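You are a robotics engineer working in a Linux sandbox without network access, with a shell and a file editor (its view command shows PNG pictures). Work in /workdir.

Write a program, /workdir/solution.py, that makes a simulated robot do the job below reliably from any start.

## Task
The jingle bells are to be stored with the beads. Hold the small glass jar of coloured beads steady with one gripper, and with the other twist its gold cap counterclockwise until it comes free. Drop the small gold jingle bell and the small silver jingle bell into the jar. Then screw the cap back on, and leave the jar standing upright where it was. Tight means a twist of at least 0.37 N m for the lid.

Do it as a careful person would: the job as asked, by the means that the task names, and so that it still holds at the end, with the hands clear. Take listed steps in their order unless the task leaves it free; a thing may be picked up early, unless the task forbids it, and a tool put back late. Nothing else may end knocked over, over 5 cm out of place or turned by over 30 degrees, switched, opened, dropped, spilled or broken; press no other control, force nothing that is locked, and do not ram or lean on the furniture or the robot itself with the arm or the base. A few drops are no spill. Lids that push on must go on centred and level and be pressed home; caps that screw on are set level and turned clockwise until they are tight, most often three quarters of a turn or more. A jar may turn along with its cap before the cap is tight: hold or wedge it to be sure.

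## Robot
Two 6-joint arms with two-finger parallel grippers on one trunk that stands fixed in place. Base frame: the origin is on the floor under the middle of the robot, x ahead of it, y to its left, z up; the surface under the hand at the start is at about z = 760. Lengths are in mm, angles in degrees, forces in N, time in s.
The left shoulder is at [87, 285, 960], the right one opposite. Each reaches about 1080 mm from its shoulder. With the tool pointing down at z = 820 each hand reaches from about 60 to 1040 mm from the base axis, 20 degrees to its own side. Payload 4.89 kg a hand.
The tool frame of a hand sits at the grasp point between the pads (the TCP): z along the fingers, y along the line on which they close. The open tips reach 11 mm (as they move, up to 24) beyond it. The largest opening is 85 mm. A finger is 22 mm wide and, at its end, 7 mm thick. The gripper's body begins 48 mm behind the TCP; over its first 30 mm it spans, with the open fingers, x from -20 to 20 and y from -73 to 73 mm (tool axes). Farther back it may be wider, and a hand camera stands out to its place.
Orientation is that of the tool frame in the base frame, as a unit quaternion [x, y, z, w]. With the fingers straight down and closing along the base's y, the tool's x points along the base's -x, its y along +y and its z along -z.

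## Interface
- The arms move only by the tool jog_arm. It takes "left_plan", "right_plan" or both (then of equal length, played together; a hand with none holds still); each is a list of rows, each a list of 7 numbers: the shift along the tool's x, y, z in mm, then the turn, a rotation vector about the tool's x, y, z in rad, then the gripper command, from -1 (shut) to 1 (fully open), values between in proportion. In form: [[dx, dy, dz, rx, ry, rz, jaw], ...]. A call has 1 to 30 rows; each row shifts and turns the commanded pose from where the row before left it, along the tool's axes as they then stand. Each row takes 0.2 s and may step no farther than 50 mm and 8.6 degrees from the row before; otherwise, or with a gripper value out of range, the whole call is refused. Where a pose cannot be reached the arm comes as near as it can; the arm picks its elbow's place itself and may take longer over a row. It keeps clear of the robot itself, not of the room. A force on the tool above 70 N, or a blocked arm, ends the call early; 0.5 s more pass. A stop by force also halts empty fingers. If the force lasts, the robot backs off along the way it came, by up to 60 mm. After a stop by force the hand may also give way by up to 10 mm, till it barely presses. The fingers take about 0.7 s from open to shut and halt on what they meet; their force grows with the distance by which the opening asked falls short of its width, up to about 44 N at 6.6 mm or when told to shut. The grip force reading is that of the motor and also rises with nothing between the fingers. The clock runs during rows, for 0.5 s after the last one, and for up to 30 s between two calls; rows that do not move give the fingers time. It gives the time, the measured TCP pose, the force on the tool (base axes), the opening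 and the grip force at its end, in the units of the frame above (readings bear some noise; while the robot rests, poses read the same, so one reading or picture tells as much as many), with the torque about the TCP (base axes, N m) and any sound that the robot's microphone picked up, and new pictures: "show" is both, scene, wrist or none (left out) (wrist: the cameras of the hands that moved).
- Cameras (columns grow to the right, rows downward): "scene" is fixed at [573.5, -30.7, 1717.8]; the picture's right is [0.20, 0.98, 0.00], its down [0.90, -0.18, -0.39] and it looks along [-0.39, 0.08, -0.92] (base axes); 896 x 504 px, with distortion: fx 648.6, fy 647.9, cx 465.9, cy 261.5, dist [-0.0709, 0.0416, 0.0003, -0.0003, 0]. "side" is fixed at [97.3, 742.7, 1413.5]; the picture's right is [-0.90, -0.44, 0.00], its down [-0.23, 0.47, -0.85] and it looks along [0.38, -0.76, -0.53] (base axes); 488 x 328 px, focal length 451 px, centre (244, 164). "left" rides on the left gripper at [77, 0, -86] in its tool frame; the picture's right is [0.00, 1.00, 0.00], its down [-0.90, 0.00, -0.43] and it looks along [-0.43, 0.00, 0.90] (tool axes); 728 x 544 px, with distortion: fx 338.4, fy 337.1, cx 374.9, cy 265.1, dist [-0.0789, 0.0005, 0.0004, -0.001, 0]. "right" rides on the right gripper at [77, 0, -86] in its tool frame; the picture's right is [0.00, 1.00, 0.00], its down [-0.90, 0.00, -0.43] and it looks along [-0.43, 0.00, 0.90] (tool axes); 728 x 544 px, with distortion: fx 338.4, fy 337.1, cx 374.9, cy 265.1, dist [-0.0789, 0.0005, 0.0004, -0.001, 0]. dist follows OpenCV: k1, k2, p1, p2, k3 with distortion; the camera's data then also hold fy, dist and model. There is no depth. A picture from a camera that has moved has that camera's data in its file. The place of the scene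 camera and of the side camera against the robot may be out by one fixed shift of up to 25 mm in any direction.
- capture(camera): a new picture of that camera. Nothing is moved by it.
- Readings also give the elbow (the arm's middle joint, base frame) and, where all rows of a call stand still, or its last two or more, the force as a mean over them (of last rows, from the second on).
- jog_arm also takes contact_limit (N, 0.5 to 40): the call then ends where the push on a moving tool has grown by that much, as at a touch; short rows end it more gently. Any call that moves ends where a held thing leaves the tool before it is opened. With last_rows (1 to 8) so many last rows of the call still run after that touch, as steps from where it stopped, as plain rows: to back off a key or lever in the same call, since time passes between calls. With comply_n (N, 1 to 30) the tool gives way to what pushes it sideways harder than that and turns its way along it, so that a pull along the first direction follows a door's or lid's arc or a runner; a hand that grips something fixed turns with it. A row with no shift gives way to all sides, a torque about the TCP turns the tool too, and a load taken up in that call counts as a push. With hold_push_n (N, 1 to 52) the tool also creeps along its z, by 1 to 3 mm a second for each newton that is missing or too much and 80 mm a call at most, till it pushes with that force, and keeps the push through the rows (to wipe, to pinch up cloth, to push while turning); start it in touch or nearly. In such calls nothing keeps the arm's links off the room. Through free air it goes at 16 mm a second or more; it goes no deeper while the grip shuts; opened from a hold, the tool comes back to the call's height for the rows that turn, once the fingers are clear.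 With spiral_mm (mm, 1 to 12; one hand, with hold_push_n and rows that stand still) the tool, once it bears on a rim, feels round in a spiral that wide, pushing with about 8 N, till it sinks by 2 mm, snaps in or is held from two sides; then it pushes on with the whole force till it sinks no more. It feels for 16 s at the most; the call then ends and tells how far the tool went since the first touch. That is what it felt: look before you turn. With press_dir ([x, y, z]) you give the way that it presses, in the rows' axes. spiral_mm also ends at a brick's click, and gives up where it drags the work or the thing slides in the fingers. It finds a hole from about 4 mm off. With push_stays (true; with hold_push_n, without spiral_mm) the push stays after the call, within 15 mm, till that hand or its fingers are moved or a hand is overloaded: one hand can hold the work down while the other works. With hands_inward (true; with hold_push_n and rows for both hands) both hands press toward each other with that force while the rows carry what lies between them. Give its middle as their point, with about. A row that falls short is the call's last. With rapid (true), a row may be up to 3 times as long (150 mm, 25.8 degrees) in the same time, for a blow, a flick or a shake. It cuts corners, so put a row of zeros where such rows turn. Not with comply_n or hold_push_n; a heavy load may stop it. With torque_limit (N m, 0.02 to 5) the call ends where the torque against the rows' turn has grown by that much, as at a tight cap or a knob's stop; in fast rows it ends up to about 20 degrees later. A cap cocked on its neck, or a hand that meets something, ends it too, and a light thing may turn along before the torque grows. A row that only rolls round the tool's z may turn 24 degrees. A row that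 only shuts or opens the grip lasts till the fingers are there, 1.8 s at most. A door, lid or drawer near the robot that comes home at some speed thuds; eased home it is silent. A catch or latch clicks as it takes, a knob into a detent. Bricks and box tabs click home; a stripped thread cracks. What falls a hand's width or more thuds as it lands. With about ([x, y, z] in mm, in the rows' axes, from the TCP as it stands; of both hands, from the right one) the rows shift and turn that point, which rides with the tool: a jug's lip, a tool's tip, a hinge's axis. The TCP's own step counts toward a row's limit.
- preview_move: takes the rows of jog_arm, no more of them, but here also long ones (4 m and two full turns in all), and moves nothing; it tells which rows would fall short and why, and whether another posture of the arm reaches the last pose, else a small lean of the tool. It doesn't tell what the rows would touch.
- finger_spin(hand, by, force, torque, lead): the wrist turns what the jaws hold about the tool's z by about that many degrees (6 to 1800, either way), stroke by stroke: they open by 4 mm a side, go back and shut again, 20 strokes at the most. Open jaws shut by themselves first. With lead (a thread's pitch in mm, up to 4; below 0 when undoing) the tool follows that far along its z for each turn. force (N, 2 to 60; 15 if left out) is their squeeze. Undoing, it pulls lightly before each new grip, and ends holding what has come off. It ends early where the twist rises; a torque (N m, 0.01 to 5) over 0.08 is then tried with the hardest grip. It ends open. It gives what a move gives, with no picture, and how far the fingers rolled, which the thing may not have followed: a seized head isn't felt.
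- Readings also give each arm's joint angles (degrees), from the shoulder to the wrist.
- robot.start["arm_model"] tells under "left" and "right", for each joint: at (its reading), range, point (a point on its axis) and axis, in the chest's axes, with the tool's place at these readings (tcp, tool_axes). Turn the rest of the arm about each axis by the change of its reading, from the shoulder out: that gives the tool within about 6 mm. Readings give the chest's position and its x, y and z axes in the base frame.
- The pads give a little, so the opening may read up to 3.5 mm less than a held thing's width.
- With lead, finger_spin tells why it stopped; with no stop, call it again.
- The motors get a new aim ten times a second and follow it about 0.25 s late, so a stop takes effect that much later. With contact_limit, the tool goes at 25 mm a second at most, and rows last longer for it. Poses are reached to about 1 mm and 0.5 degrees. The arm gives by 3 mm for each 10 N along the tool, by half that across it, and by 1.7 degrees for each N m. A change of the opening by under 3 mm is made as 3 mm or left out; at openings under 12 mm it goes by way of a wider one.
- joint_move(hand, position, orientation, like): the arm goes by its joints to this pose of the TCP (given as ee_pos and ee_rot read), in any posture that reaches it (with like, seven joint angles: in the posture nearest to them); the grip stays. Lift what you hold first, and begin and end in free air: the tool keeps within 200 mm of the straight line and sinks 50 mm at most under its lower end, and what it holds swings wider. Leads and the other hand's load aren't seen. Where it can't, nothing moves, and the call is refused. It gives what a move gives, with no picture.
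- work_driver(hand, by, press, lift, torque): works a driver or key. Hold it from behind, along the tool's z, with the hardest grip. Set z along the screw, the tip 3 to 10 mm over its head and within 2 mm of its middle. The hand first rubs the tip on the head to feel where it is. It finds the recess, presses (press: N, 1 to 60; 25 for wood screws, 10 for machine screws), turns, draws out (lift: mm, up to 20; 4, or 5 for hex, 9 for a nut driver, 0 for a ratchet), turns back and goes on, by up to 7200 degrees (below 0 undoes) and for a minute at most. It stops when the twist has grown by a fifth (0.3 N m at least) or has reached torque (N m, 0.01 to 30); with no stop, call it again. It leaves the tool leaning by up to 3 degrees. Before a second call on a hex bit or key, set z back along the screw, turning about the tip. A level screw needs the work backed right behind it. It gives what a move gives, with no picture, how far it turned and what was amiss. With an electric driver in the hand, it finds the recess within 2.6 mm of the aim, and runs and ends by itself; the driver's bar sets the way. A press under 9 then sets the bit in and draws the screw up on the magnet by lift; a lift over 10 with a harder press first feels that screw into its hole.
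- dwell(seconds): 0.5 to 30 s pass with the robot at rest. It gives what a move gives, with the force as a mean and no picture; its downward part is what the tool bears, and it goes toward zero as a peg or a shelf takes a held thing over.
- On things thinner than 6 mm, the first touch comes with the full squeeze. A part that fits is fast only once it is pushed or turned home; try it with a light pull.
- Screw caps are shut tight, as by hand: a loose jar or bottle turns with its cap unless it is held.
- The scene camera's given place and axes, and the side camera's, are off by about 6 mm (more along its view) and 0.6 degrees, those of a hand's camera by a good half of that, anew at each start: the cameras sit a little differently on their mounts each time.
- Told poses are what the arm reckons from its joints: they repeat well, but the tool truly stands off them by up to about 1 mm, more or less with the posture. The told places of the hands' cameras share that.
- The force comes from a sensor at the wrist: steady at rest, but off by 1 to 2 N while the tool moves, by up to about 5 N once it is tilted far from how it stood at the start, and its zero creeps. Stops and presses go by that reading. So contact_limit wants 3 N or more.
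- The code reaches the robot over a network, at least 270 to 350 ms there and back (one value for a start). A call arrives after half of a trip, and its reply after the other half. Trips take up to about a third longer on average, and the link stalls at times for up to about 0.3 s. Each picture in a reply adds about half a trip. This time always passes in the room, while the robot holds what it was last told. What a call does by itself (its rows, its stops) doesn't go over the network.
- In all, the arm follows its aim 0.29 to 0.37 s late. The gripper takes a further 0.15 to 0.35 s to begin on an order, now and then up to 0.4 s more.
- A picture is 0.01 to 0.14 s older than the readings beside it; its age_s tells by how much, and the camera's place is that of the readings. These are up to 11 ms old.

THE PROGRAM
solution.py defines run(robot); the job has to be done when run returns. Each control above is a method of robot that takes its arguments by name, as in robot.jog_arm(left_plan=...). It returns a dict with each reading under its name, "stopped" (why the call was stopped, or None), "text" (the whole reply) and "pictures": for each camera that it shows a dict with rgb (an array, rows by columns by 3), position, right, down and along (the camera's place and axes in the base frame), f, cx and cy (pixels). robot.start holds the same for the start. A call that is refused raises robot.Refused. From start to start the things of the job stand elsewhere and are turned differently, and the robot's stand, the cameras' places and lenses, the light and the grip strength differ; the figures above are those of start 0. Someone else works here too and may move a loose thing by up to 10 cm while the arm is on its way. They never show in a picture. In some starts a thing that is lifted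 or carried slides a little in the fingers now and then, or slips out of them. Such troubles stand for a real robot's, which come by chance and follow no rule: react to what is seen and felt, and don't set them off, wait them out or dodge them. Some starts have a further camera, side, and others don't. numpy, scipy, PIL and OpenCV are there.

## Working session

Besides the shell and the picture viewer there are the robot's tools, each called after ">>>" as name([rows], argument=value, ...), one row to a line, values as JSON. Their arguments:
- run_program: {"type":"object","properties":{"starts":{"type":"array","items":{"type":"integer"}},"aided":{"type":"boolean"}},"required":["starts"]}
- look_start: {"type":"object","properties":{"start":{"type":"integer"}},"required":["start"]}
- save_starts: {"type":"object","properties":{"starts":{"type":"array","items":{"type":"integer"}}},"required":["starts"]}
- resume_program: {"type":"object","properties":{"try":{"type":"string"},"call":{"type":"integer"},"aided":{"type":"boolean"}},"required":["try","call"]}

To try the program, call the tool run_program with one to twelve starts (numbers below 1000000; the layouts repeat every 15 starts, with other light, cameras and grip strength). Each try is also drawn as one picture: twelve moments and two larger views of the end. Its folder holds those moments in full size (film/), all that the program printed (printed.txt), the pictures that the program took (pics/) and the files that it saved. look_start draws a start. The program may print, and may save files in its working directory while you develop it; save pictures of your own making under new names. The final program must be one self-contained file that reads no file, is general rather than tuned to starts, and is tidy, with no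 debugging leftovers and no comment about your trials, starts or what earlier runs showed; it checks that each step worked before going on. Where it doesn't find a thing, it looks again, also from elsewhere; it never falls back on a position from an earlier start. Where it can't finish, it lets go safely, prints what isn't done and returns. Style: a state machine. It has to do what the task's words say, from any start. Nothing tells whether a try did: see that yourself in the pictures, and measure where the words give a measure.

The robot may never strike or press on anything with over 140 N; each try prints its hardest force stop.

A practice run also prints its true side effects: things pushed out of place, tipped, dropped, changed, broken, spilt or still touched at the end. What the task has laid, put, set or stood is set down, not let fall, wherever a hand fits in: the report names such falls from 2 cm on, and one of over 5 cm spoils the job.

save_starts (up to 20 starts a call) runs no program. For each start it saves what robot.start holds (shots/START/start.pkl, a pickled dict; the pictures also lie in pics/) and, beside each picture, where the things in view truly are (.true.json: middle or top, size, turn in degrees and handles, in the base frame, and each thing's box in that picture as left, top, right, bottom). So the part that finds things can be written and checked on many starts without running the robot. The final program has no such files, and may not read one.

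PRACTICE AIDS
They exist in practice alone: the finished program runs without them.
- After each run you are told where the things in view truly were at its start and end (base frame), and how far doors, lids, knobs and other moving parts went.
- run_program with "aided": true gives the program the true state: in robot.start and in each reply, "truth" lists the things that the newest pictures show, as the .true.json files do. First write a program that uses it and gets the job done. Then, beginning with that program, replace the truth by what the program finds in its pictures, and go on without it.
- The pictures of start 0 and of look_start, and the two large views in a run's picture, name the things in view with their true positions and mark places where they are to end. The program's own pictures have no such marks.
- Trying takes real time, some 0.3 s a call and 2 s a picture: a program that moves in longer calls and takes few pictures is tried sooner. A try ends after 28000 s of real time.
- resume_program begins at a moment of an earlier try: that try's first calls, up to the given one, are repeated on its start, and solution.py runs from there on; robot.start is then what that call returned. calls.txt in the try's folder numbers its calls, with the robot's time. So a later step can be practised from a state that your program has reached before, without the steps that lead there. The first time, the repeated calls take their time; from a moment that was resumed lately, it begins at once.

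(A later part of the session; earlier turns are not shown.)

```bash
cd /workdir; ls; cat build.sh; wc -l src/*
```

```text
build.sh
cam.py
chk.py
kin.py
mont.py
pics
plog.py
runs
shots
solution.py
src
start0
t_b.py
t_b2.py
t_b3.py
t_bell.py
t_bell2.py
t_bias.py
t_cap.py
t_fing.py
t_post.py
t_share.py
t_share2.py
t_v.py
tlib.py
tmp
vlib.py
xlib.py
#!/bin/bash
# build.sh [dev]: final file, or with the logging wrapper
cd /workdir
if [ "$1" = dev ]; then cat src/10_head.py src/20_robot.py src/30_view.py src/50_job.py src/90_spy.py $2 > solution.py
else cat src/10_head.py src/20_robot.py src/30_view.py src/50_job.py | grep -v '^ *note(' > solution.py; fi
python3 -c "compile(open('solution.py').read(),'s','exec')"
   58 src/10_head.py
  338 src/20_robot.py
  356 src/30_view.py
  633 src/50_job.py
   67 src/90_spy.py
   59 src/95_inject.py
 1511 total
```

```bash
cd /workdir; cat src/10_head.py src/20_robot.py
```

```text
"""Store two jingle bells in a screw-capped jar of beads.

One hand holds the jar from the side while the other unscrews the cap. That hand lays the cap
on the table, drops the bells in and sets the cap back on; then the jar is held again and the
cap is screwed tight. Everything is found with the hand cameras.

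Lengths are in mm, angles in degrees, forces in N and torques in N m. A hand's pose is
(x, y, z, yaw, tilt): the fingers point `tilt` below the horizontal toward the bearing `yaw`
and close along a level line; at a tilt of 90 they point down, the camera on the `yaw` side.
"""
from collections import Counter
from functools import partial

import cv2
import numpy as np
from scipy.ndimage import gaussian_filter1d
from scipy.sparse.csgraph import connected_components
from scipy.spatial.distance import cdist
from scipy.spatial.transform import Rotation

# The things of the job.
TABLE = 760.0
WORK_AREA = (170.0, -560.0), (860.0, 640.0)
JAR_RADIUS = 30.0
RIM = TABLE + 88.0
RING_RADIUS, RING_HEIGHT = 23.75, TABLE + 72.0      # the gold ring at the foot of the neck
CAP_RADIUS, CAP_HEIGHT = 25.0, 13.8                 # to the rounded edge of its top
CAP_TOP = TABLE + 90.0                              # screwed down
CAP_LIFT = 3.5                                      # how much higher it sits before the thread takes
ON_RIM = RIM + CAP_HEIGHT                           # its top where it has missed the neck
THREAD_PITCH = 4.0
BELL_RADIUS = 8.0
BELL_HEIGHT = TABLE + BELL_RADIUS
WIDTHS = {"jar": (52, 65), "cap": (45, 55), "bell": (10, 22)}       # as the fingers read them

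# How they are handled.
OPEN, SHUT = 85.0, 0.0
HOLD_TILT, HOLD_HEIGHT, HOLD_SETBACK = 20.0, TABLE + 38.0, 4.0
STAND_OFF = 110.0           # where the holding hand begins its way in
STROKE = 45.0               # either side of the hold's bearing, clear of the holding hand's camera
CAP_GAP, BELL_GAP = 66.0, 36.0
CAP_GRIP = 10.0             # TCP above the cap's top
BELL_GRIP = 18.5            # TCP above the bell's middle
LOOK = 60.0                 # TCP above a thing while it is measured
SIGHT_BASE = 95.0           # level distance from the camera to the edge that is measured
STRAY = 130.0               # how far from its last place a thing is looked for
CARRY = RIM + 36.0          # TCP height at which the fingers and their load clear the jar
HIGH = TABLE + 320.0        # and that at which the hands look the table over and rest
TIGHT, FIRM = 0.37, 0.60    # the twist asked for, and the one aimed at
LINK_MARGIN = 40.0          # room that the robot wants between one arm's links and the other arm
OVERLAP = 18.0              # by which the padded shapes of hand and clutter may meet at a grasp
NO_POSTS = np.zeros((0, 4))
MOST_VISITS = 14            # to one state
BLANK = 0.022               # contrast under which a picture shows nothing


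class Stuck(Exception):
    """The job can't go on."""


# ---------------------------------------------------------------- geometry of the robot

def make_pose(xy, z, yaw, tilt=90.0):
    return np.array([xy[0], xy[1], z, yaw, tilt], float)


def tool_axes(pose):
    """The tool's x, y and z axes as columns."""
    yaw, tilt = np.radians(pose[3:])
    ahead = np.array([np.cos(yaw), np.sin(yaw), 0.0])
    up = np.array([0.0, 0.0, 1.0])
    x = np.sin(tilt) * ahead + np.cos(tilt) * up
    y = np.array([np.sin(yaw), -np.cos(yaw), 0.0])
    return np.column_stack([x, y, np.cos(tilt) * ahead - np.sin(tilt) * up])


def backed(pose, distance):
    """The pose drawn back along the fingers."""
    return pose - np.r_[tool_axes(pose)[:, 2] * distance, 0.0, 0.0]


def at_height(pose, z):
    return make_pose(pose, z, *pose[3:])


def steps_between(start, goal, step, turn):
    """Evenly spaced poses after start, up to goal."""
    count = np.ceil(max(1.0, np.linalg.norm((goal - start)[:3]) / step,
                        np.linalg.norm((goal - start)[3:]) / turn))
    return list(np.linspace(start, goal, int(count) + 1)[1:])


def ball_row(a, b, radius):
    """Balls (x, y, z, radius) that fill a rod from a to b."""
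    count = int(np.linalg.norm(np.subtract(b, a)) / (0.8 * radius)) + 2
    return np.column_stack([np.linspace(a, b, count), np.full(count, radius)])


def hand_balls(gap, load=None):
    """The gripper with its camera and what it carries, as balls in the tool frame."""
    half = gap / 2
    tip = np.interp(gap, [16, 35, 51, 68, 85], [24, 23, 20.5, 16.7, 11])
    parts = [[[81, 0, -102, 19], [52, 0, -119, 12], [0, 0, -136, 40]],
             ball_row((-44, -8, -96), (-44, 8, -96), 14), ball_row((-44, -8, -115), (-44, 8, -115), 14),
             ball_row((0, -12, -68), (0, 12, -68), 21), ball_row((0, -25, -92), (0, 25, -92), 21)]
    for side in (-1, 1):
        for x in (-5, 5):
            parts.append(ball_row((x, side * (half + 6), tip - 7), (x, side * (half + 6), tip - 35), 8))
        parts.append(ball_row((0, side * (half + 4), tip - 52), (0, side * (half + 20), tip - 54), 15))
        parts.append(ball_row((0, side * (half + 20), tip - 54), (0, side * 59, -80), 14))
    if load == "cap":
        ring = spokes(np.array([0, 0, CAP_GRIP + 7]), np.radians(np.arange(0, 360, 30)), [18])[:, 0]
        parts.append(np.column_stack([ring, np.full(len(ring), 8)]))
    if load == "bell":
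        parts.append([0, 0, BELL_GRIP, BELL_RADIUS])
    return np.vstack(parts)


def room_between(balls, others):
    """Least distance between two sets of balls."""
    return float((cdist(balls[:, :3], others[:, :3]) - balls[:, 3:] - others[:, 3]).min())


def room_around(balls, posts):
    """Least distance from the balls to each upright post (x, y, top, radius) on the table."""
    beside = np.maximum(cdist(balls[:, :2], posts[:, :2]) - posts[:, 3], 0)
    above = np.maximum(balls[:, 2:3] - posts[:, 2], 0)
    return (np.hypot(beside, above) - balls[:, 3:]).min(axis=0)


class Arm:
    """Kinematics of one arm, from the model that the robot gives."""
    JOINTS = [0, 1, 3, 4, 5, 6]

    def __init__(self, start, name):
        model, chest = start["arm_model"][name], np.array(start["chest position"])
        self.zero = np.array(model["at"])[self.JOINTS]
        self.points = np.array(model["point"])[self.JOINTS] + chest
        self.axes = np.array(model["axis"])[self.JOINTS]
        self.axes /= np.linalg.norm(self.axes, axis=1, keepdims=True)
        self.tcp, self.tool = np.array(model["tcp"]) + chest, np.array(model["tool_axes"]).T
        self.limits = np.array(model["range"])[self.JOINTS] + [8, -8]
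        self.limits[4] = [22, 158]      # away from the straight wrist
        self.limits[3, 1] = 190         # wrist joints above the hand

    def forward(self, joints):
        turns = Rotation.from_rotvec(self.axes * np.radians(joints - self.zero)[:, None]).as_matrix()
        turn, shift, points, axes = np.eye(3), np.zeros(3), [], []
        for point, axis, own in zip(self.points, self.axes, turns):
            points.append(turn @ point + shift)
            axes.append(turn @ axis)
            shift, turn = shift + turn @ (point - own @ point), turn @ own
        return turn @ self.tcp + shift, turn @ self.tool, np.array(points), np.array(axes)

    def solve(self, pose, joints):
        """Joint angles for a pose, in the posture of the given ones; None if out of reach."""
        joints, wanted = np.array(joints, float), tool_axes(pose)
        for _ in range(30):
            tcp, tool, points, axes = self.forward(joints)
            error = np.r_[(pose[:3] - tcp) / 300, cv2.Rodrigues(wanted @ tool.T)[0].ravel()]
            if np.linalg.norm(error) < 2e-3:
                inside = (self.limits[:, 0] < joints) & (joints < self.limits[:, 1])
                return joints if inside.all() else None
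            jacobian = np.vstack([np.cross(axes, tcp - points).T / 300, axes.T])
            change = np.linalg.solve(jacobian.T @ jacobian + 1e-4 * np.eye(6), jacobian.T @ error)
            joints += np.degrees(change * min(1.0, 0.5 / np.abs(change).max()))
        return None

    def balls(self, joints):
        """The links from the shoulder to the gripper as balls."""
        tcp, tool, (_, shoulder, elbow, wrist1, wrist2, _), axes = self.forward(joints)
        upper = elbow - axes[1] * ((elbow - shoulder) @ axes[1])
        middle = tcp - 242 * tool[:, 2]
        return np.vstack([ball_row(shoulder, upper, 58), ball_row(upper, elbow, 66),
                          ball_row(elbow, wrist1, 48), ball_row(wrist1, wrist2, 52),
                          ball_row(wrist2, middle, 52), ball_row(middle - 10 * tool[:, 2], middle, 50),
                          ball_row(middle, tcp - 160 * tool[:, 2], 42)])


# ---------------------------------------------------------------- moving the hands

def routes(start, goal):
    """Ways of going up or down, across and up or down again; the shortest first, then the highest."""
    way = (goal - start)[:2]
    aside = np.array([-way[1], way[0]]) / (np.linalg.norm(way) + 1e-6)
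    far = np.linalg.norm(way) > 30
    low, high = min(start[2], goal[2]), max(start[2], goal[2], CARRY if far else TABLE)
    found = []
    for z in {high, *np.arange(low, HIGH + 30, 30)}:
        for bow in (0, -80, 80, -160, 160) if far else (0,):
            middle = at_height((start + goal) / 2, z) + np.r_[bow * aside, 0, 0, 0]
            length = 2 * max(z - high, 0) + 1.5 * abs(bow) - 0.2 * min(z, high)
            found.append((length, [at_height(start, z), middle, at_height(goal, z), goal]))
    return [route for _, route in sorted(found, key=lambda item: item[0])]


class Link:
    """The robot together with its latest readings."""

    def __init__(self, robot):
        self.robot, self.reading = robot, robot.start
        self.hands = Hand(self, "left"), Hand(self, "right")

    def jog(self, plans, **options):
        """Play rows for one hand or both; returns why they ended early, or None."""
        length = max(len(rows) for rows in plans.values())
        plans = {hand: rows + [hand.still_row()] * (length - len(rows)) for hand, rows in plans.items()}
        stop = None
        for first in range(0, length, 30):
            chunk = {hand.name + "_plan": rows[first:first + 30] for hand, rows in plans.items()}
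            self.reading = self.robot.jog_arm(**chunk, **options)
            stop = self.reading["stopped"] or ("fell short" if "out of reach" in self.reading["text"] else None)
            if stop:
                break
        for hand in plans:
            if stop or "hold_push_n" in options or hand.lag() > 5:
                hand.take_measured_pose()
        return stop


class Hand:
    """One arm and its gripper; keeps track of the pose and the opening last commanded."""

    def __init__(self, link, name):
        self.link, self.name = link, name
        self.side = 1 if name == "left" else -1
        self.arm = Arm(link.reading, name)
        self.rest = make_pose((400, 480 * self.side), HIGH, 180)
        self.asked_gap = self.gap
        self.load = None                # "cap" or "bell" while it is carried
        self.load_source = None         # the pose at which it was taken
        self.closed_gap = 0.0           # where the fingers last halted
        self.camera_offset = None       # correction of the camera's place, in the tool frame
        self.sight_error = 0.0          # how far to the camera's side things still seem to lie, per mm below it
        self.pose = make_pose((0, 0), 0, 180)
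        self.take_measured_pose()

    def read(self, what):
        return np.array(self.link.reading[f"{self.name}_{what}"], float)

    @property
    def other(self):
        return self.link.hands[self.side > 0]

    @property
    def position(self):
        return self.read("ee_pos")

    @property
    def axes(self):
        return Rotation.from_quat(self.read("ee_rot")).as_matrix()

    @property
    def gap(self):
        return float(self.read("finger_gap"))

    @property
    def joints(self):
        return self.read("joint angles")[Arm.JOINTS]

    def lag(self):
        return np.linalg.norm(self.position - self.pose[:3])

    def take_measured_pose(self):
        axes = self.aim = self.axes
        yaw = np.degrees(np.arctan2(axes[0, 1], -axes[1, 1]))
        yaw += 360 * np.round((self.pose[3] - yaw) / 360)
        self.pose = np.r_[self.position, yaw, np.degrees(np.arctan2(-axes[2, 2], axes[2, 0]))]

    def still_row(self):
        return [0.0] * 6 + [float(np.clip(2 * self.asked_gap / OPEN - 1, -1, 1))]

    def rows_through(self, waypoints, step=35.0, turn=7.5):
        """Rows along straight lines through the waypoints, which become the commanded pose."""
        rows = []
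        for waypoint in waypoints:
            for pose in steps_between(self.pose, waypoint, step, turn):
                axes = tool_axes(pose)
                shift = self.aim.T @ (pose - self.pose)[:3]
                twist = Rotation.from_matrix(self.aim.T @ axes).as_rotvec()
                rows.append([*map(float, shift), *map(float, twist), self.still_row()[6]])
                self.pose, self.aim = pose, axes
        return rows

    def move(self, *waypoints, step=35.0, turn=7.5, rest=0, **options):
        rows = self.rows_through(waypoints, step, turn) + [self.still_row()] * rest
        return self.link.jog({self: rows}, **options)

    def settle(self, pose, within=0.3):
        """Creep until the measured place is the one asked."""
        for _ in range(3):
            miss = pose[:3] - self.position
            if np.linalg.norm(miss[:2]) < within and abs(miss[2]) < 2 * within:
                break
            self.take_measured_pose()
            self.move(pose, step=5.0, rest=2)

    def grip(self, gap):
        """Drive the fingers to an opening; returns the one that they reach."""
        self.asked_gap = gap
        self.link.jog({self: [self.still_row()]})
        return self.gap

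    def close_on(self, thing):
        """Shut the fingers; whether they halt at that thing's width."""
        self.closed_gap = self.grip(SHUT)
        return WIDTHS[thing][0] < self.closed_gap < WIDTHS[thing][1]

    def carry(self, thing):
        self.load, self.load_source = thing, self.pose

    def lost_grip(self):
        return self.gap < self.closed_gap - 3.5

    def lost_load(self):
        return self.load is not None and self.lost_grip()

    def picture(self):
        """What View takes: a new picture of this hand's camera and the robot's shape."""
        picture = self.link.robot.capture(camera=self.name)["pictures"][self.name]
        return picture, np.vstack([self.shape(with_load=False)[0], *self.other.shape()])

    def look(self):
        return View(*self.picture(), self.axes @ self.camera_offset)

    def shape(self, pose=None, joints=None, gap=None, with_load=True):
        """(balls of the gripper, balls of the arm), as they are now or as they would be."""
        pose = self.pose if pose is None else pose
        gripper = hand_balls(max(self.gap, self.asked_gap) if gap is None else gap, self.load if with_load else None)
        gripper[:, :3] = gripper[:, :3] @ tool_axes(pose).T + pose[:3]
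        return gripper, self.arm.balls(self.joints if joints is None else joints)

    def seed(self, pose):
        """Joint angles for a pose with the elbow up and the wrist unwound; None if out of reach."""
        reach = pose[:2] - self.arm.points[0, :2]
        swing = -self.side * np.degrees(np.arctan2(reach[1], reach[0])) - 15
        joints = [swing, 0, 110, 110, 90, swing + self.side * (pose[3] - 180)]
        above = make_pose(pose, max(pose[2], TABLE + 200), pose[3])
        for between in [above] + steps_between(above, pose, 100, 25):
            joints = None if joints is None else self.arm.solve(between, joints)
        return joints

    def shape_at_rest(self):
        return self.shape(self.rest, self.seed(self.rest))

    def rooms(self, poses, joints, posts, other, gap=None):
        """At each pose in turn, the clearances from each post, from the table and from the other arm's shape."""
        for pose in poses:
            joints = None if joints is None else self.arm.solve(pose, joints)
            if joints is None:
                yield np.full(len(posts) + 3, -np.inf)
                return
            gripper, arm = self.shape(pose, joints, gap)
            whole = np.vstack([gripper, arm])
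            links = min(room_between(arm, other[0]), room_between(whole, other[1]))
            yield np.r_[room_around(whole, posts), (arm[:, 2] - arm[:, 3]).min() - TABLE,
                        room_between(gripper, other[0]), links - LINK_MARGIN]

    def room(self, poses, posts, other, gap=None):
        """Least clearance over poses that would be taken one after the other."""
        return min(rooms.min() for rooms in self.rooms(poses, self.seed(poses[0]), posts, other, gap))

    def plan(self, goal, posts, wanted):
        """The shortest route that keeps the wanted room, except near its ends; else the roomiest free one."""
        other = self.other.shape()
        ends = [(pose, next(self.rooms([pose], joints, posts, other)))
                for pose, joints in ((self.pose, self.joints), (goal, self.seed(goal)))]
        best, most = None, -np.inf
        for route in routes(self.pose, goal) if np.isfinite(ends[1][1]).all() else []:
            poses = sum((steps_between(a, b, 25, 12) for a, b in zip([self.pose] + route, route)), [])
            spare = np.inf
            for pose, rooms in zip(poses, self.rooms(poses, self.joints, posts, other)):
                needs = np.minimum(*(near + 0.3 * np.linalg.norm((pose - end)[:3]) - 3 for end, near in ends))
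                hits = (rooms < np.minimum(needs, 0) - 3).any() or not np.isfinite(rooms).all()
                spare = -np.inf if hits else min(spare, (rooms - np.minimum(needs, wanted)).min())
                if spare <= most:
                    break
            if spare > most:
                best, most = route, spare
            if most >= 0:
                break
        if best is None:
            raise Stuck(f"the {self.name} hand has no free way to {goal[:3].round()}")
        return best

    def travel(self, goal, posts):
        """Go to a pose through free air. Ends early only if the load is lost."""
        for wanted in (20, 45, 70):
            if np.allclose(goal, self.pose):
                return
            route = self.plan(goal, posts, wanted)
            waypoints = [b for a, b in zip([self.pose] + route, route) if not np.allclose(a, b)]
            stop = self.move(*waypoints, step=15.0 if self.load else 35.0)
            if not stop or self.lost_load():
                return
        raise Stuck(f"the {self.name} hand's way is blocked: {stop}")
```

```bash
cd /workdir; cat src/30_view.py
```

```text
# ---------------------------------------------------------------- seeing

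def blur(image, sigma):
    return cv2.GaussianBlur(image, (0, 0), sigma)


def ramp(value, none, full):
    """0 at `none`, 1 at `full` and in proportion between."""
    return float(np.clip((value - none) / (full - none), 0, 1))


def level_grid(low, high, z, pitch):
    """Points of a level grid between two corners, x along the columns and y along the rows."""
    x, y = np.meshgrid(np.arange(low[0], high[0], pitch), np.arange(low[1], high[1], pitch))
    return np.dstack([x, y, np.full(x.shape, z)])


def spokes(centre, angles, radii):
    """Points at the radii (columns) along level spokes (rows) round a centre."""
    ways = np.column_stack([np.cos(angles), np.sin(angles), np.zeros(len(angles))])
    return centre + ways[:, None] * np.asarray(radii, float)[:, None]


def band_kernel(inner, outer, pitch):
    """Averages over a ring-shaped band."""
    reach = np.ceil(outer / pitch)
    distance = np.hypot(*np.mgrid[-reach:reach + 1, -reach:reach + 1]) * pitch
    band = ((inner <= distance) & (distance <= outer)).astype(np.float32)
    return band / band.sum()


def peaks(score, least, apart, most):
    """Indices of the highest local maxima."""
    top = (score == cv2.dilate(score, np.ones((apart, apart), np.uint8))) & (score > least)
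    return sorted(zip(*np.nonzero(top)), key=lambda index: -score[index])[:most]


class View:
    """A picture with the model of its camera; `balls` are the parts of the robot that may be in it."""

    def __init__(self, picture, balls, offset=0.0):
        self.position = np.array(picture["position"], float) + offset
        self.axes = np.array([picture["right"], picture["down"], picture["along"]], float)
        self.focal = np.array([picture["f"], picture.get("fy", picture["f"])], float)
        self.centre = np.array([picture["cx"], picture["cy"]], float)
        self.dist = np.array(picture.get("dist", np.zeros(5)), float)

        rgb = np.asarray(picture["rgb"], np.float32)
        grey = rgb.mean(axis=2)
        light = (grey > np.percentile(grey, 70)) & (rgb.max(axis=2) < 250)
        white = np.median(rgb[light], axis=0) if light.any() else np.full(3, 250, np.float32)
        self.rgb = rgb / white          # the table is about 1 in each colour
        red, green, blue = cv2.split(self.rgb)
        self.grey = (red + green + blue) / 3
        self.yellow = np.minimum(red, 1.25 * green) - blue - np.maximum(green - red, 0)
        self.gold = blur(self.yellow, 0.7) / (blur(red, 0.7) + 0.08)
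        self.beads = (np.maximum(red - 1.9 * green, green - 1.25 * red) > 0.03).astype(np.float32)

        tones = np.log(self.rgb + 0.15)
        self.edges = blur(tones, 1.5) - blur(tones, 4.0)
        self.busy = np.abs(self.edges).max(axis=2)

        self.free = np.ones(grey.shape, np.float32)
        depths = (balls[:, :3] - self.position) @ self.axes[2]
        for pixel, depth, radius in zip(self.project(balls[:, :3]), depths, balls[:, 3]):
            if depth > radius and np.abs(pixel).max() < 2000:
                size = 1.1 * self.focal[0] * radius / depth + 12
                cv2.circle(self.free, tuple(int(v) for v in pixel), int(size), 0, -1)

    def project(self, points):
        """Pixels (column, row) of points; off the picture for those out of view."""
        local = ((points - self.position) @ self.axes.T).astype(np.float32)
        depth = np.maximum(local[..., 2], 1e-3)
        x, y = np.clip(local[..., 0] / depth, -9, 9), np.clip(local[..., 1] / depth, -9, 9)
        k1, k2, p1, p2, k3 = map(float, self.dist)
        r2 = np.minimum(x * x + y * y, 3.0)
        gain = 1 + r2 * (k1 + r2 * (k2 + r2 * k3))
        u = x * gain + 2 * p1 * x * y + p2 * (r2 + 2 * x * x)
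        v = y * gain + p1 * (r2 + 2 * y * y) + 2 * p2 * x * y
        return (np.stack([u, v], -1) * self.focal + self.centre).astype(np.float32)

    def sample(self, points, *images):
        """The images' values at a 2D array of points; zero outside the picture."""
        pixels = self.project(points)
        return [cv2.remap(image, pixels, None, cv2.INTER_LINEAR) for image in images]

    def onto_plane(self, points, z):
        """Where the points would be taken to lie if they were at the height z."""
        rays = points - self.position
        return self.position + rays * (z - self.position[2]) / rays[..., 2:]

    def bearing(self, point):
        """Direction from the camera to a point, seen from above, in radians."""
        return np.arctan2(*(point - self.position)[1::-1])


def fit_circle(view, centre, radius, angles, response, reach):
    """Shift a level circle onto the peaks of a response to the yellow along its spokes.

    Returns its centre and the share of the spokes whose peak lies on it.
    """
    centre = np.array(centre, float)
    ways = np.column_stack([np.cos(angles), np.sin(angles)])
    pixel = np.linalg.norm(centre - view.position) / view.focal[0]
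    for width in (reach, reach, reach / 2, 3 * pixel, 3 * pixel):
        pitch = pixel / 4
        offsets = np.arange(-width - 4 * pixel, width + 4 * pixel, pitch)
        profiles = np.mean([view.sample(spokes(centre, angles + side, radius + offsets), view.yellow)[0]
                            for side in (-0.02, 0.0, 0.02)], axis=0)
        strength = response(profiles, pitch) * (np.abs(offsets) <= width)
        misses, weights = offsets[strength.argmax(axis=1)], np.clip(strength.max(axis=1) / 0.08, 0, 1)
        shift = np.zeros(2)
        for scale in np.geomspace(width, 0.7 * pixel, 8):
            trust = weights / (1 + ((misses - ways @ shift) / scale) ** 2) ** 2
            shift = np.linalg.solve((ways.T * trust) @ ways + 1e-3 * np.eye(2), (ways.T * trust) @ misses)
        centre[:2] += shift
    on_circle = (np.abs(misses - ways @ shift) < max(1.5 * pixel, 0.8)) & (weights > 0.4)
    return centre, float(on_circle.mean())


def falling_edge(profiles, _pitch):
    return -8 * np.gradient(gaussian_filter1d(profiles, 3, axis=1), axis=1)


def thin_band(profiles, pitch):
    return 2 * (gaussian_filter1d(profiles, 1.0 / pitch, axis=1) - gaussian_filter1d(profiles, 2.5 / pitch, axis=1))


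def fit_cap(view, top, reach=5.0):
    """The middle of the cap's top, by the far part of its edge."""
    angles = view.bearing(top) + np.radians(np.linspace(-100, 100, 50))
    return fit_circle(view, top, CAP_RADIUS, angles, falling_edge, reach)


def fit_ring(view, centre, reach=5.0, arc=180):
    """The middle of the open neck's ring; `arc` is how much is in sight either side of its near point."""
    angles = view.bearing(centre) + np.pi + np.radians(np.linspace(-arc, arc, 60))
    return fit_circle(view, centre, RING_RADIUS, angles, thin_band, reach)


def gold_circles(view, low, high, z, inside, outside):
    """Places at the height z where a band round them is gold and other bands aren't."""
    pitch = 1.5
    grid = level_grid(np.subtract(low, 35), np.add(high, 35), z, pitch)
    gold = np.clip(view.sample(grid, view.gold)[0], 0, 0.45)
    score = cv2.filter2D(gold, -1, band_kernel(*inside, pitch))
    score -= np.mean([cv2.filter2D(gold, -1, band_kernel(*band, pitch)) for band in outside], axis=0)
    return [grid[index] for index in peaks(score, 0.06, 15, 6)]


def find_caps(view, low, high, z):
    """(top, how sure) of the caps between two corners whose top is at the height z."""
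    found = []
    for guess in gold_circles(view, low, high, z, (19, 25), [(27, 33)]):
        away = spokes(np.zeros(3), [view.bearing(guess)], [1.0])[0, 0]
        top, share = max((fit_cap(view, guess + step * away) for step in (0, 6, 12)), key=lambda fit: fit[1])
        face = view.sample(spokes(top, np.radians(np.arange(0, 360, 10)), [5, 11, 17, 23]), view.gold, view.grey)
        filled = np.mean((face[0] > 0.2) | (face[1] > 1.05))
        found.append((top, share * ramp(filled, 0.5, 0.85)))
    return found


def find_rings(view, low, high):
    """(middle, how sure) of the rings of open necks between two corners."""
    found = []
    for guess in gold_circles(view, low, high, RING_HEIGHT, (22, 26), [(15, 20), (28, 33)]):
        centre, share = fit_ring(view, guess)
        inside = view.sample(spokes(centre, np.radians(np.arange(0, 360, 10)), [5, 10, 15]), view.gold)[0]
        found.append((centre, share * ramp(np.mean(inside > 0.25), 0.6, 0.35)))
    return found


def find_jars(view, low, high, top):
    """(place, how sure) of jars of beads: of the cap's top at that height or, with none, of the ring."""
    found = []
    for place, sure in find_rings(view, low, high) if top is None else find_caps(view, low, high, top):
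        filling = [spokes(np.r_[place[:2], TABLE + z], np.radians(np.arange(0, 360, 15)), [8, 15, 22])
                   for z in (10, 22, 34)]
        beads = view.sample(np.vstack(filling), view.beads)[0].mean()
        found.append((place, sure * (0.5 + 0.5 * ramp(beads, 0.005, 0.03))))
    return found


def find_open_jars(view, low, high):
    return find_jars(view, low, high, None)


def find_laid_caps(view, low, high):
    return find_caps(view, low, high, TABLE + CAP_HEIGHT)


def camera_offset(views, tcp, axes, gap):
    """By how much a hand's camera sits off its given place, in the tool frame.

    The open fingertips are dark against the table. The views must be of one hand, turned alike
    in all of them; tcp is its place in the last.
    """
    brightest = np.log(np.max([view.grey for view in views], axis=0) + 0.05)
    near, far, inner, outer, tip = 9.8, -12.2, gap / 2, gap / 2 + 7.0, 10.3
    edges = [((near, inner + 1.5, tip), (near, outer - 1, tip), (1, 0, 1)),     # from, to, outward
             ((near - 3, inner, tip), (far + 3, inner, tip), (0, -1, 0.5)),
             ((far, inner, tip - 3), (far, inner, tip - 22), (0, -1, 0)),
             ((near, outer, tip - 2), (near, outer, tip - 8), (0, 1, 0))]
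    points = np.vstack([np.linspace(a, b, 8) for a, b, _ in edges])
    normals = np.repeat([np.divide(n, np.linalg.norm(n)) for _, _, n in edges], 8, axis=0)
    points, normals = (np.vstack([v, v * [1, -1, 1]]) @ axes.T for v in (points, normals))
    offset = np.zeros(3)
    for step, count in ((1.5, 9), (0.6, 4), (0.2, 4)):
        trials = offset + step * np.mgrid[(slice(-count, count + 1),) * 3].reshape(3, -1).T
        seen = tcp + points - (trials @ axes.T)[:, None]
        image, probe = blur(brightest, 1.0 + step), (0.3 + 0.7 * step) * normals
        contrast = views[-1].sample(seen + probe, image)[0] - views[-1].sample(seen - probe, image)[0]
        offset = trials[contrast.mean(axis=1).argmax()]
    return offset


def facing_patch(view, centre):
    """Points 1 mm apart on a small square that faces the camera, and their distances from its middle."""
    ahead = (centre - view.position) / np.linalg.norm(centre - view.position)
    across = np.cross(ahead, view.axes[1])
    across /= np.linalg.norm(across)
    down, right = np.mgrid[-18:19, -18:19]
    return centre + right[..., None] * across + down[..., None] * np.cross(ahead, across), np.hypot(down, right)


def glints(image, size):
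    return cv2.morphologyEx(image, cv2.MORPH_TOPHAT, np.ones((size, size), np.uint8))


def middle_of_glints(view, centre):
    """The middle of a bell whose outline hardly shows; its glints lie a little above it."""
    for reach in (11, 7):
        patch, distance = facing_patch(view, centre)
        grey = np.log(blur(view.sample(patch, view.grey)[0], 0.6) + 0.15)
        shine = glints(grey, 5) * np.exp(-(distance / reach) ** 4)
        weights = np.maximum(shine - 0.3 * shine.max(), 0).ravel() + 1e-9
        centre = view.onto_plane(np.average(patch.reshape(-1, 3), 0, weights), BELL_HEIGHT + 2) - [0, 0, 2]
    return centre


def judge_bell(view, centre, kind):
    """How sure it is that a small shiny ball of that metal lies on the table at a place."""
    patch, distance = facing_patch(view, centre)
    rgb, gold, free = view.sample(patch, view.rgb, view.gold, view.free)
    core, body, outline, ground = distance < 5, distance < 6.5, distance < 10, (12 < distance) & (distance < 18)

    tones = np.log(blur(rgb, 0.6) + 0.15)
    grey, around = tones.mean(axis=2), tones[ground] - np.median(tones[ground], axis=0)
    slopes = np.stack(np.gradient(grey), -1)[distance < 8.5]
    slopes /= np.maximum(np.linalg.norm(slopes, axis=1, keepdims=True), 0.05)
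    weakest, strongest = np.linalg.eigvalsh(slopes.T @ slopes / len(slopes))
    colour = rgb[body].mean(axis=0)
    golden = ramp(np.mean(gold[body] > 0.3), 0.5, 0.8)
    silvery = (ramp(np.ptp(colour) / (colour.max() + 0.01), 0.25, 0.12)
               * ramp(np.percentile(gold[distance < 8.5], 92) - np.median(gold[ground]), 0.17, 0.1)
               * ramp(np.percentile(grey[body], 20) - np.median(grey[ground]), -0.95, -0.7))
    marks = {"colour": golden if kind == "gold" else silvery,
             "round": ramp(weakest / (strongest + 1e-6), 0.3, 0.55),
             "glint": ramp(glints(grey, 7)[core].max(), 0.05, 0.16),
             "darker": ramp(np.median(tones[ground, 2]) - np.median(tones[body, 2]), 0.02, 0.14),
             "even ground": ramp(np.percentile(np.abs(around).max(axis=1), 58), 0.26, 0.14),
             "plain ground": ramp(np.percentile(np.ptp(around, axis=1), 65), 0.1, 0.05),
             "light ground": ramp(np.median(rgb[ground]), 0.25, 0.4) * ramp(np.mean(gold[ground] > 0.3), 0.4, 0.1),
             "in sight": ramp(free[outline].mean(), 0.7, 0.95)}
    return float(np.prod(list(marks.values())))


def find_bells(view, low, high, kind):
    """(middle, how sure) of what looks like a gold or a silver bell on the table between two corners."""
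    grid = level_grid(np.subtract(low, 20), np.add(high, 20), BELL_HEIGHT, 1.0)
    grey, yellow, free = view.sample(grid, blur(view.grey, 0.7), blur(view.yellow, 0.7), view.free)
    busy = np.minimum(np.hypot(*np.gradient(np.log(grey + 0.15))) + np.hypot(*np.gradient(yellow)), 0.1)
    busy *= cv2.erode(free, np.ones((5, 5), np.uint8)) > 0.9
    score = cv2.filter2D(busy, -1, band_kernel(0, 9, 1.0)) - cv2.filter2D(busy, -1, band_kernel(12, 18, 1.0)) / 2
    found = [(grid[index], judge_bell(view, grid[index], kind)) for index in peaks(score, 0.035, 11, 200)]
    return [(middle_of_glints(view, place) if kind == "silver" else place, sure)
            for place, sure in found if sure > 0.3]


def raised_points(view, others):
    """Points of the edges in a view that the other views show to stand above the table."""
    ground = level_grid(*WORK_AREA, TABLE, 3.0)
    seen = view.sample(ground, view.free)[0] > 0.9
    if not seen.any():
        return np.zeros((0, 3))
    rows, columns = np.nonzero(seen)
    ground = ground[rows.min():rows.max() + 1, columns.min():columns.max() + 1]
    rise = (view.position - ground) / (view.position[2] - TABLE)

    def window(image):
        return cv2.blur(image, (5, 5))

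    def detail(source, points):
        edges, free = source.sample(points, source.edges, source.free)
        return edges, window(np.einsum("ijk,ijk->ij", edges, edges)), window(free) > 0.99

    own, own_power, own_free = detail(view, ground)
    heights, matches = np.arange(0.0, 240.0, 6.0), []
    for height in heights:
        total, count = 0.0, 0.0
        for other in others:
            edges, power, free = detail(other, ground + height * rise)
            total = total + free * 2 * window(np.einsum("ijk,ijk->ij", own, edges)) / (own_power + power + 1e-4)
            count = count + free
        matches.append(np.where(count > 0, total / (count + 0.15), np.nan))
    matches = np.array(matches)
    flat = np.fmax(matches[0], matches[1])
    matches = np.nan_to_num(matches)
    best = matches.max(axis=0)
    height = heights[(matches > best - 0.02).argmax(axis=0)]
    raised = own_free & (own_power > 0.001) & (best > 0.7) & (best > flat + 0.25)
    return (ground + height[..., None] * rise)[raised]


def find_posts(sweeps):
    """Upright posts (x, y, top, radius) that cover what stands on the table; a sweep is one camera's views."""
    points = np.vstack([raised_points(view, [other for other in sweep if other is not view])
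                        for sweep in sweeps for view in sweep])
    cells, counts = np.unique(np.round(points / 12), axis=0, return_counts=True)
    points = 12 * cells[counts >= 6]
    if len(points) == 0:
        return NO_POSTS
    showing, denying = 0, 0
    for view in sum(sweeps, []):
        busy, free = view.sample(points[None], cv2.dilate(view.busy, np.ones((11, 11), np.uint8)), view.free)
        showing, denying = showing + (free[0] > 0.9), denying + ((free[0] > 0.9) & (busy[0] < BLANK))
    points = points[(denying <= showing // 6) & (showing >= 3)]
    _, clump = connected_components(cdist(points, points) < 38, directed=False)
    standing = [n for n in set(clump) if (clump == n).sum() >= 5 and points[clump == n, 2].min() < TABLE + 70]
    tops = {(x, y): z for x, y, z in points[np.isin(clump, standing)]}
    return np.array([[x, y, z + 6, 9] for (x, y), z in tops.items()], float).reshape(-1, 4)


def agreed(views, find):
    """The place on which the views agree best, and their summed sureness."""
    found = [[(place, sure) for place, sure in find(view, *WORK_AREA) if sure > 0.3] for view in views]
    best = None, 0.0
    for guess, _ in sum(found, []):
        near = [[item for item in items if np.linalg.norm(item[0] - guess) < 10] for items in found]
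        places, sures = zip(*(max(items, key=lambda item: item[1]) for items in near if items))
        support = float(np.sum(np.square(sures)))
        if support > best[1]:
            best = np.average(places, axis=0, weights=sures), support
    return best


def is_bare(views, xy, radius):
    """Whether some view shows nothing but table round a place."""
    disc = spokes(np.r_[xy, TABLE], np.radians(np.arange(0, 360, 6)), np.arange(0, radius, 3.0))
    for view in views:
        busy, grey, gold, free = view.sample(disc, view.busy, view.grey, view.gold, view.free)
        if free.min() > 0.9 and busy.max() < 2 * BLANK and grey.min() > 0.45 and abs(np.median(gold)) < 0.07:
            return True
    return False
```

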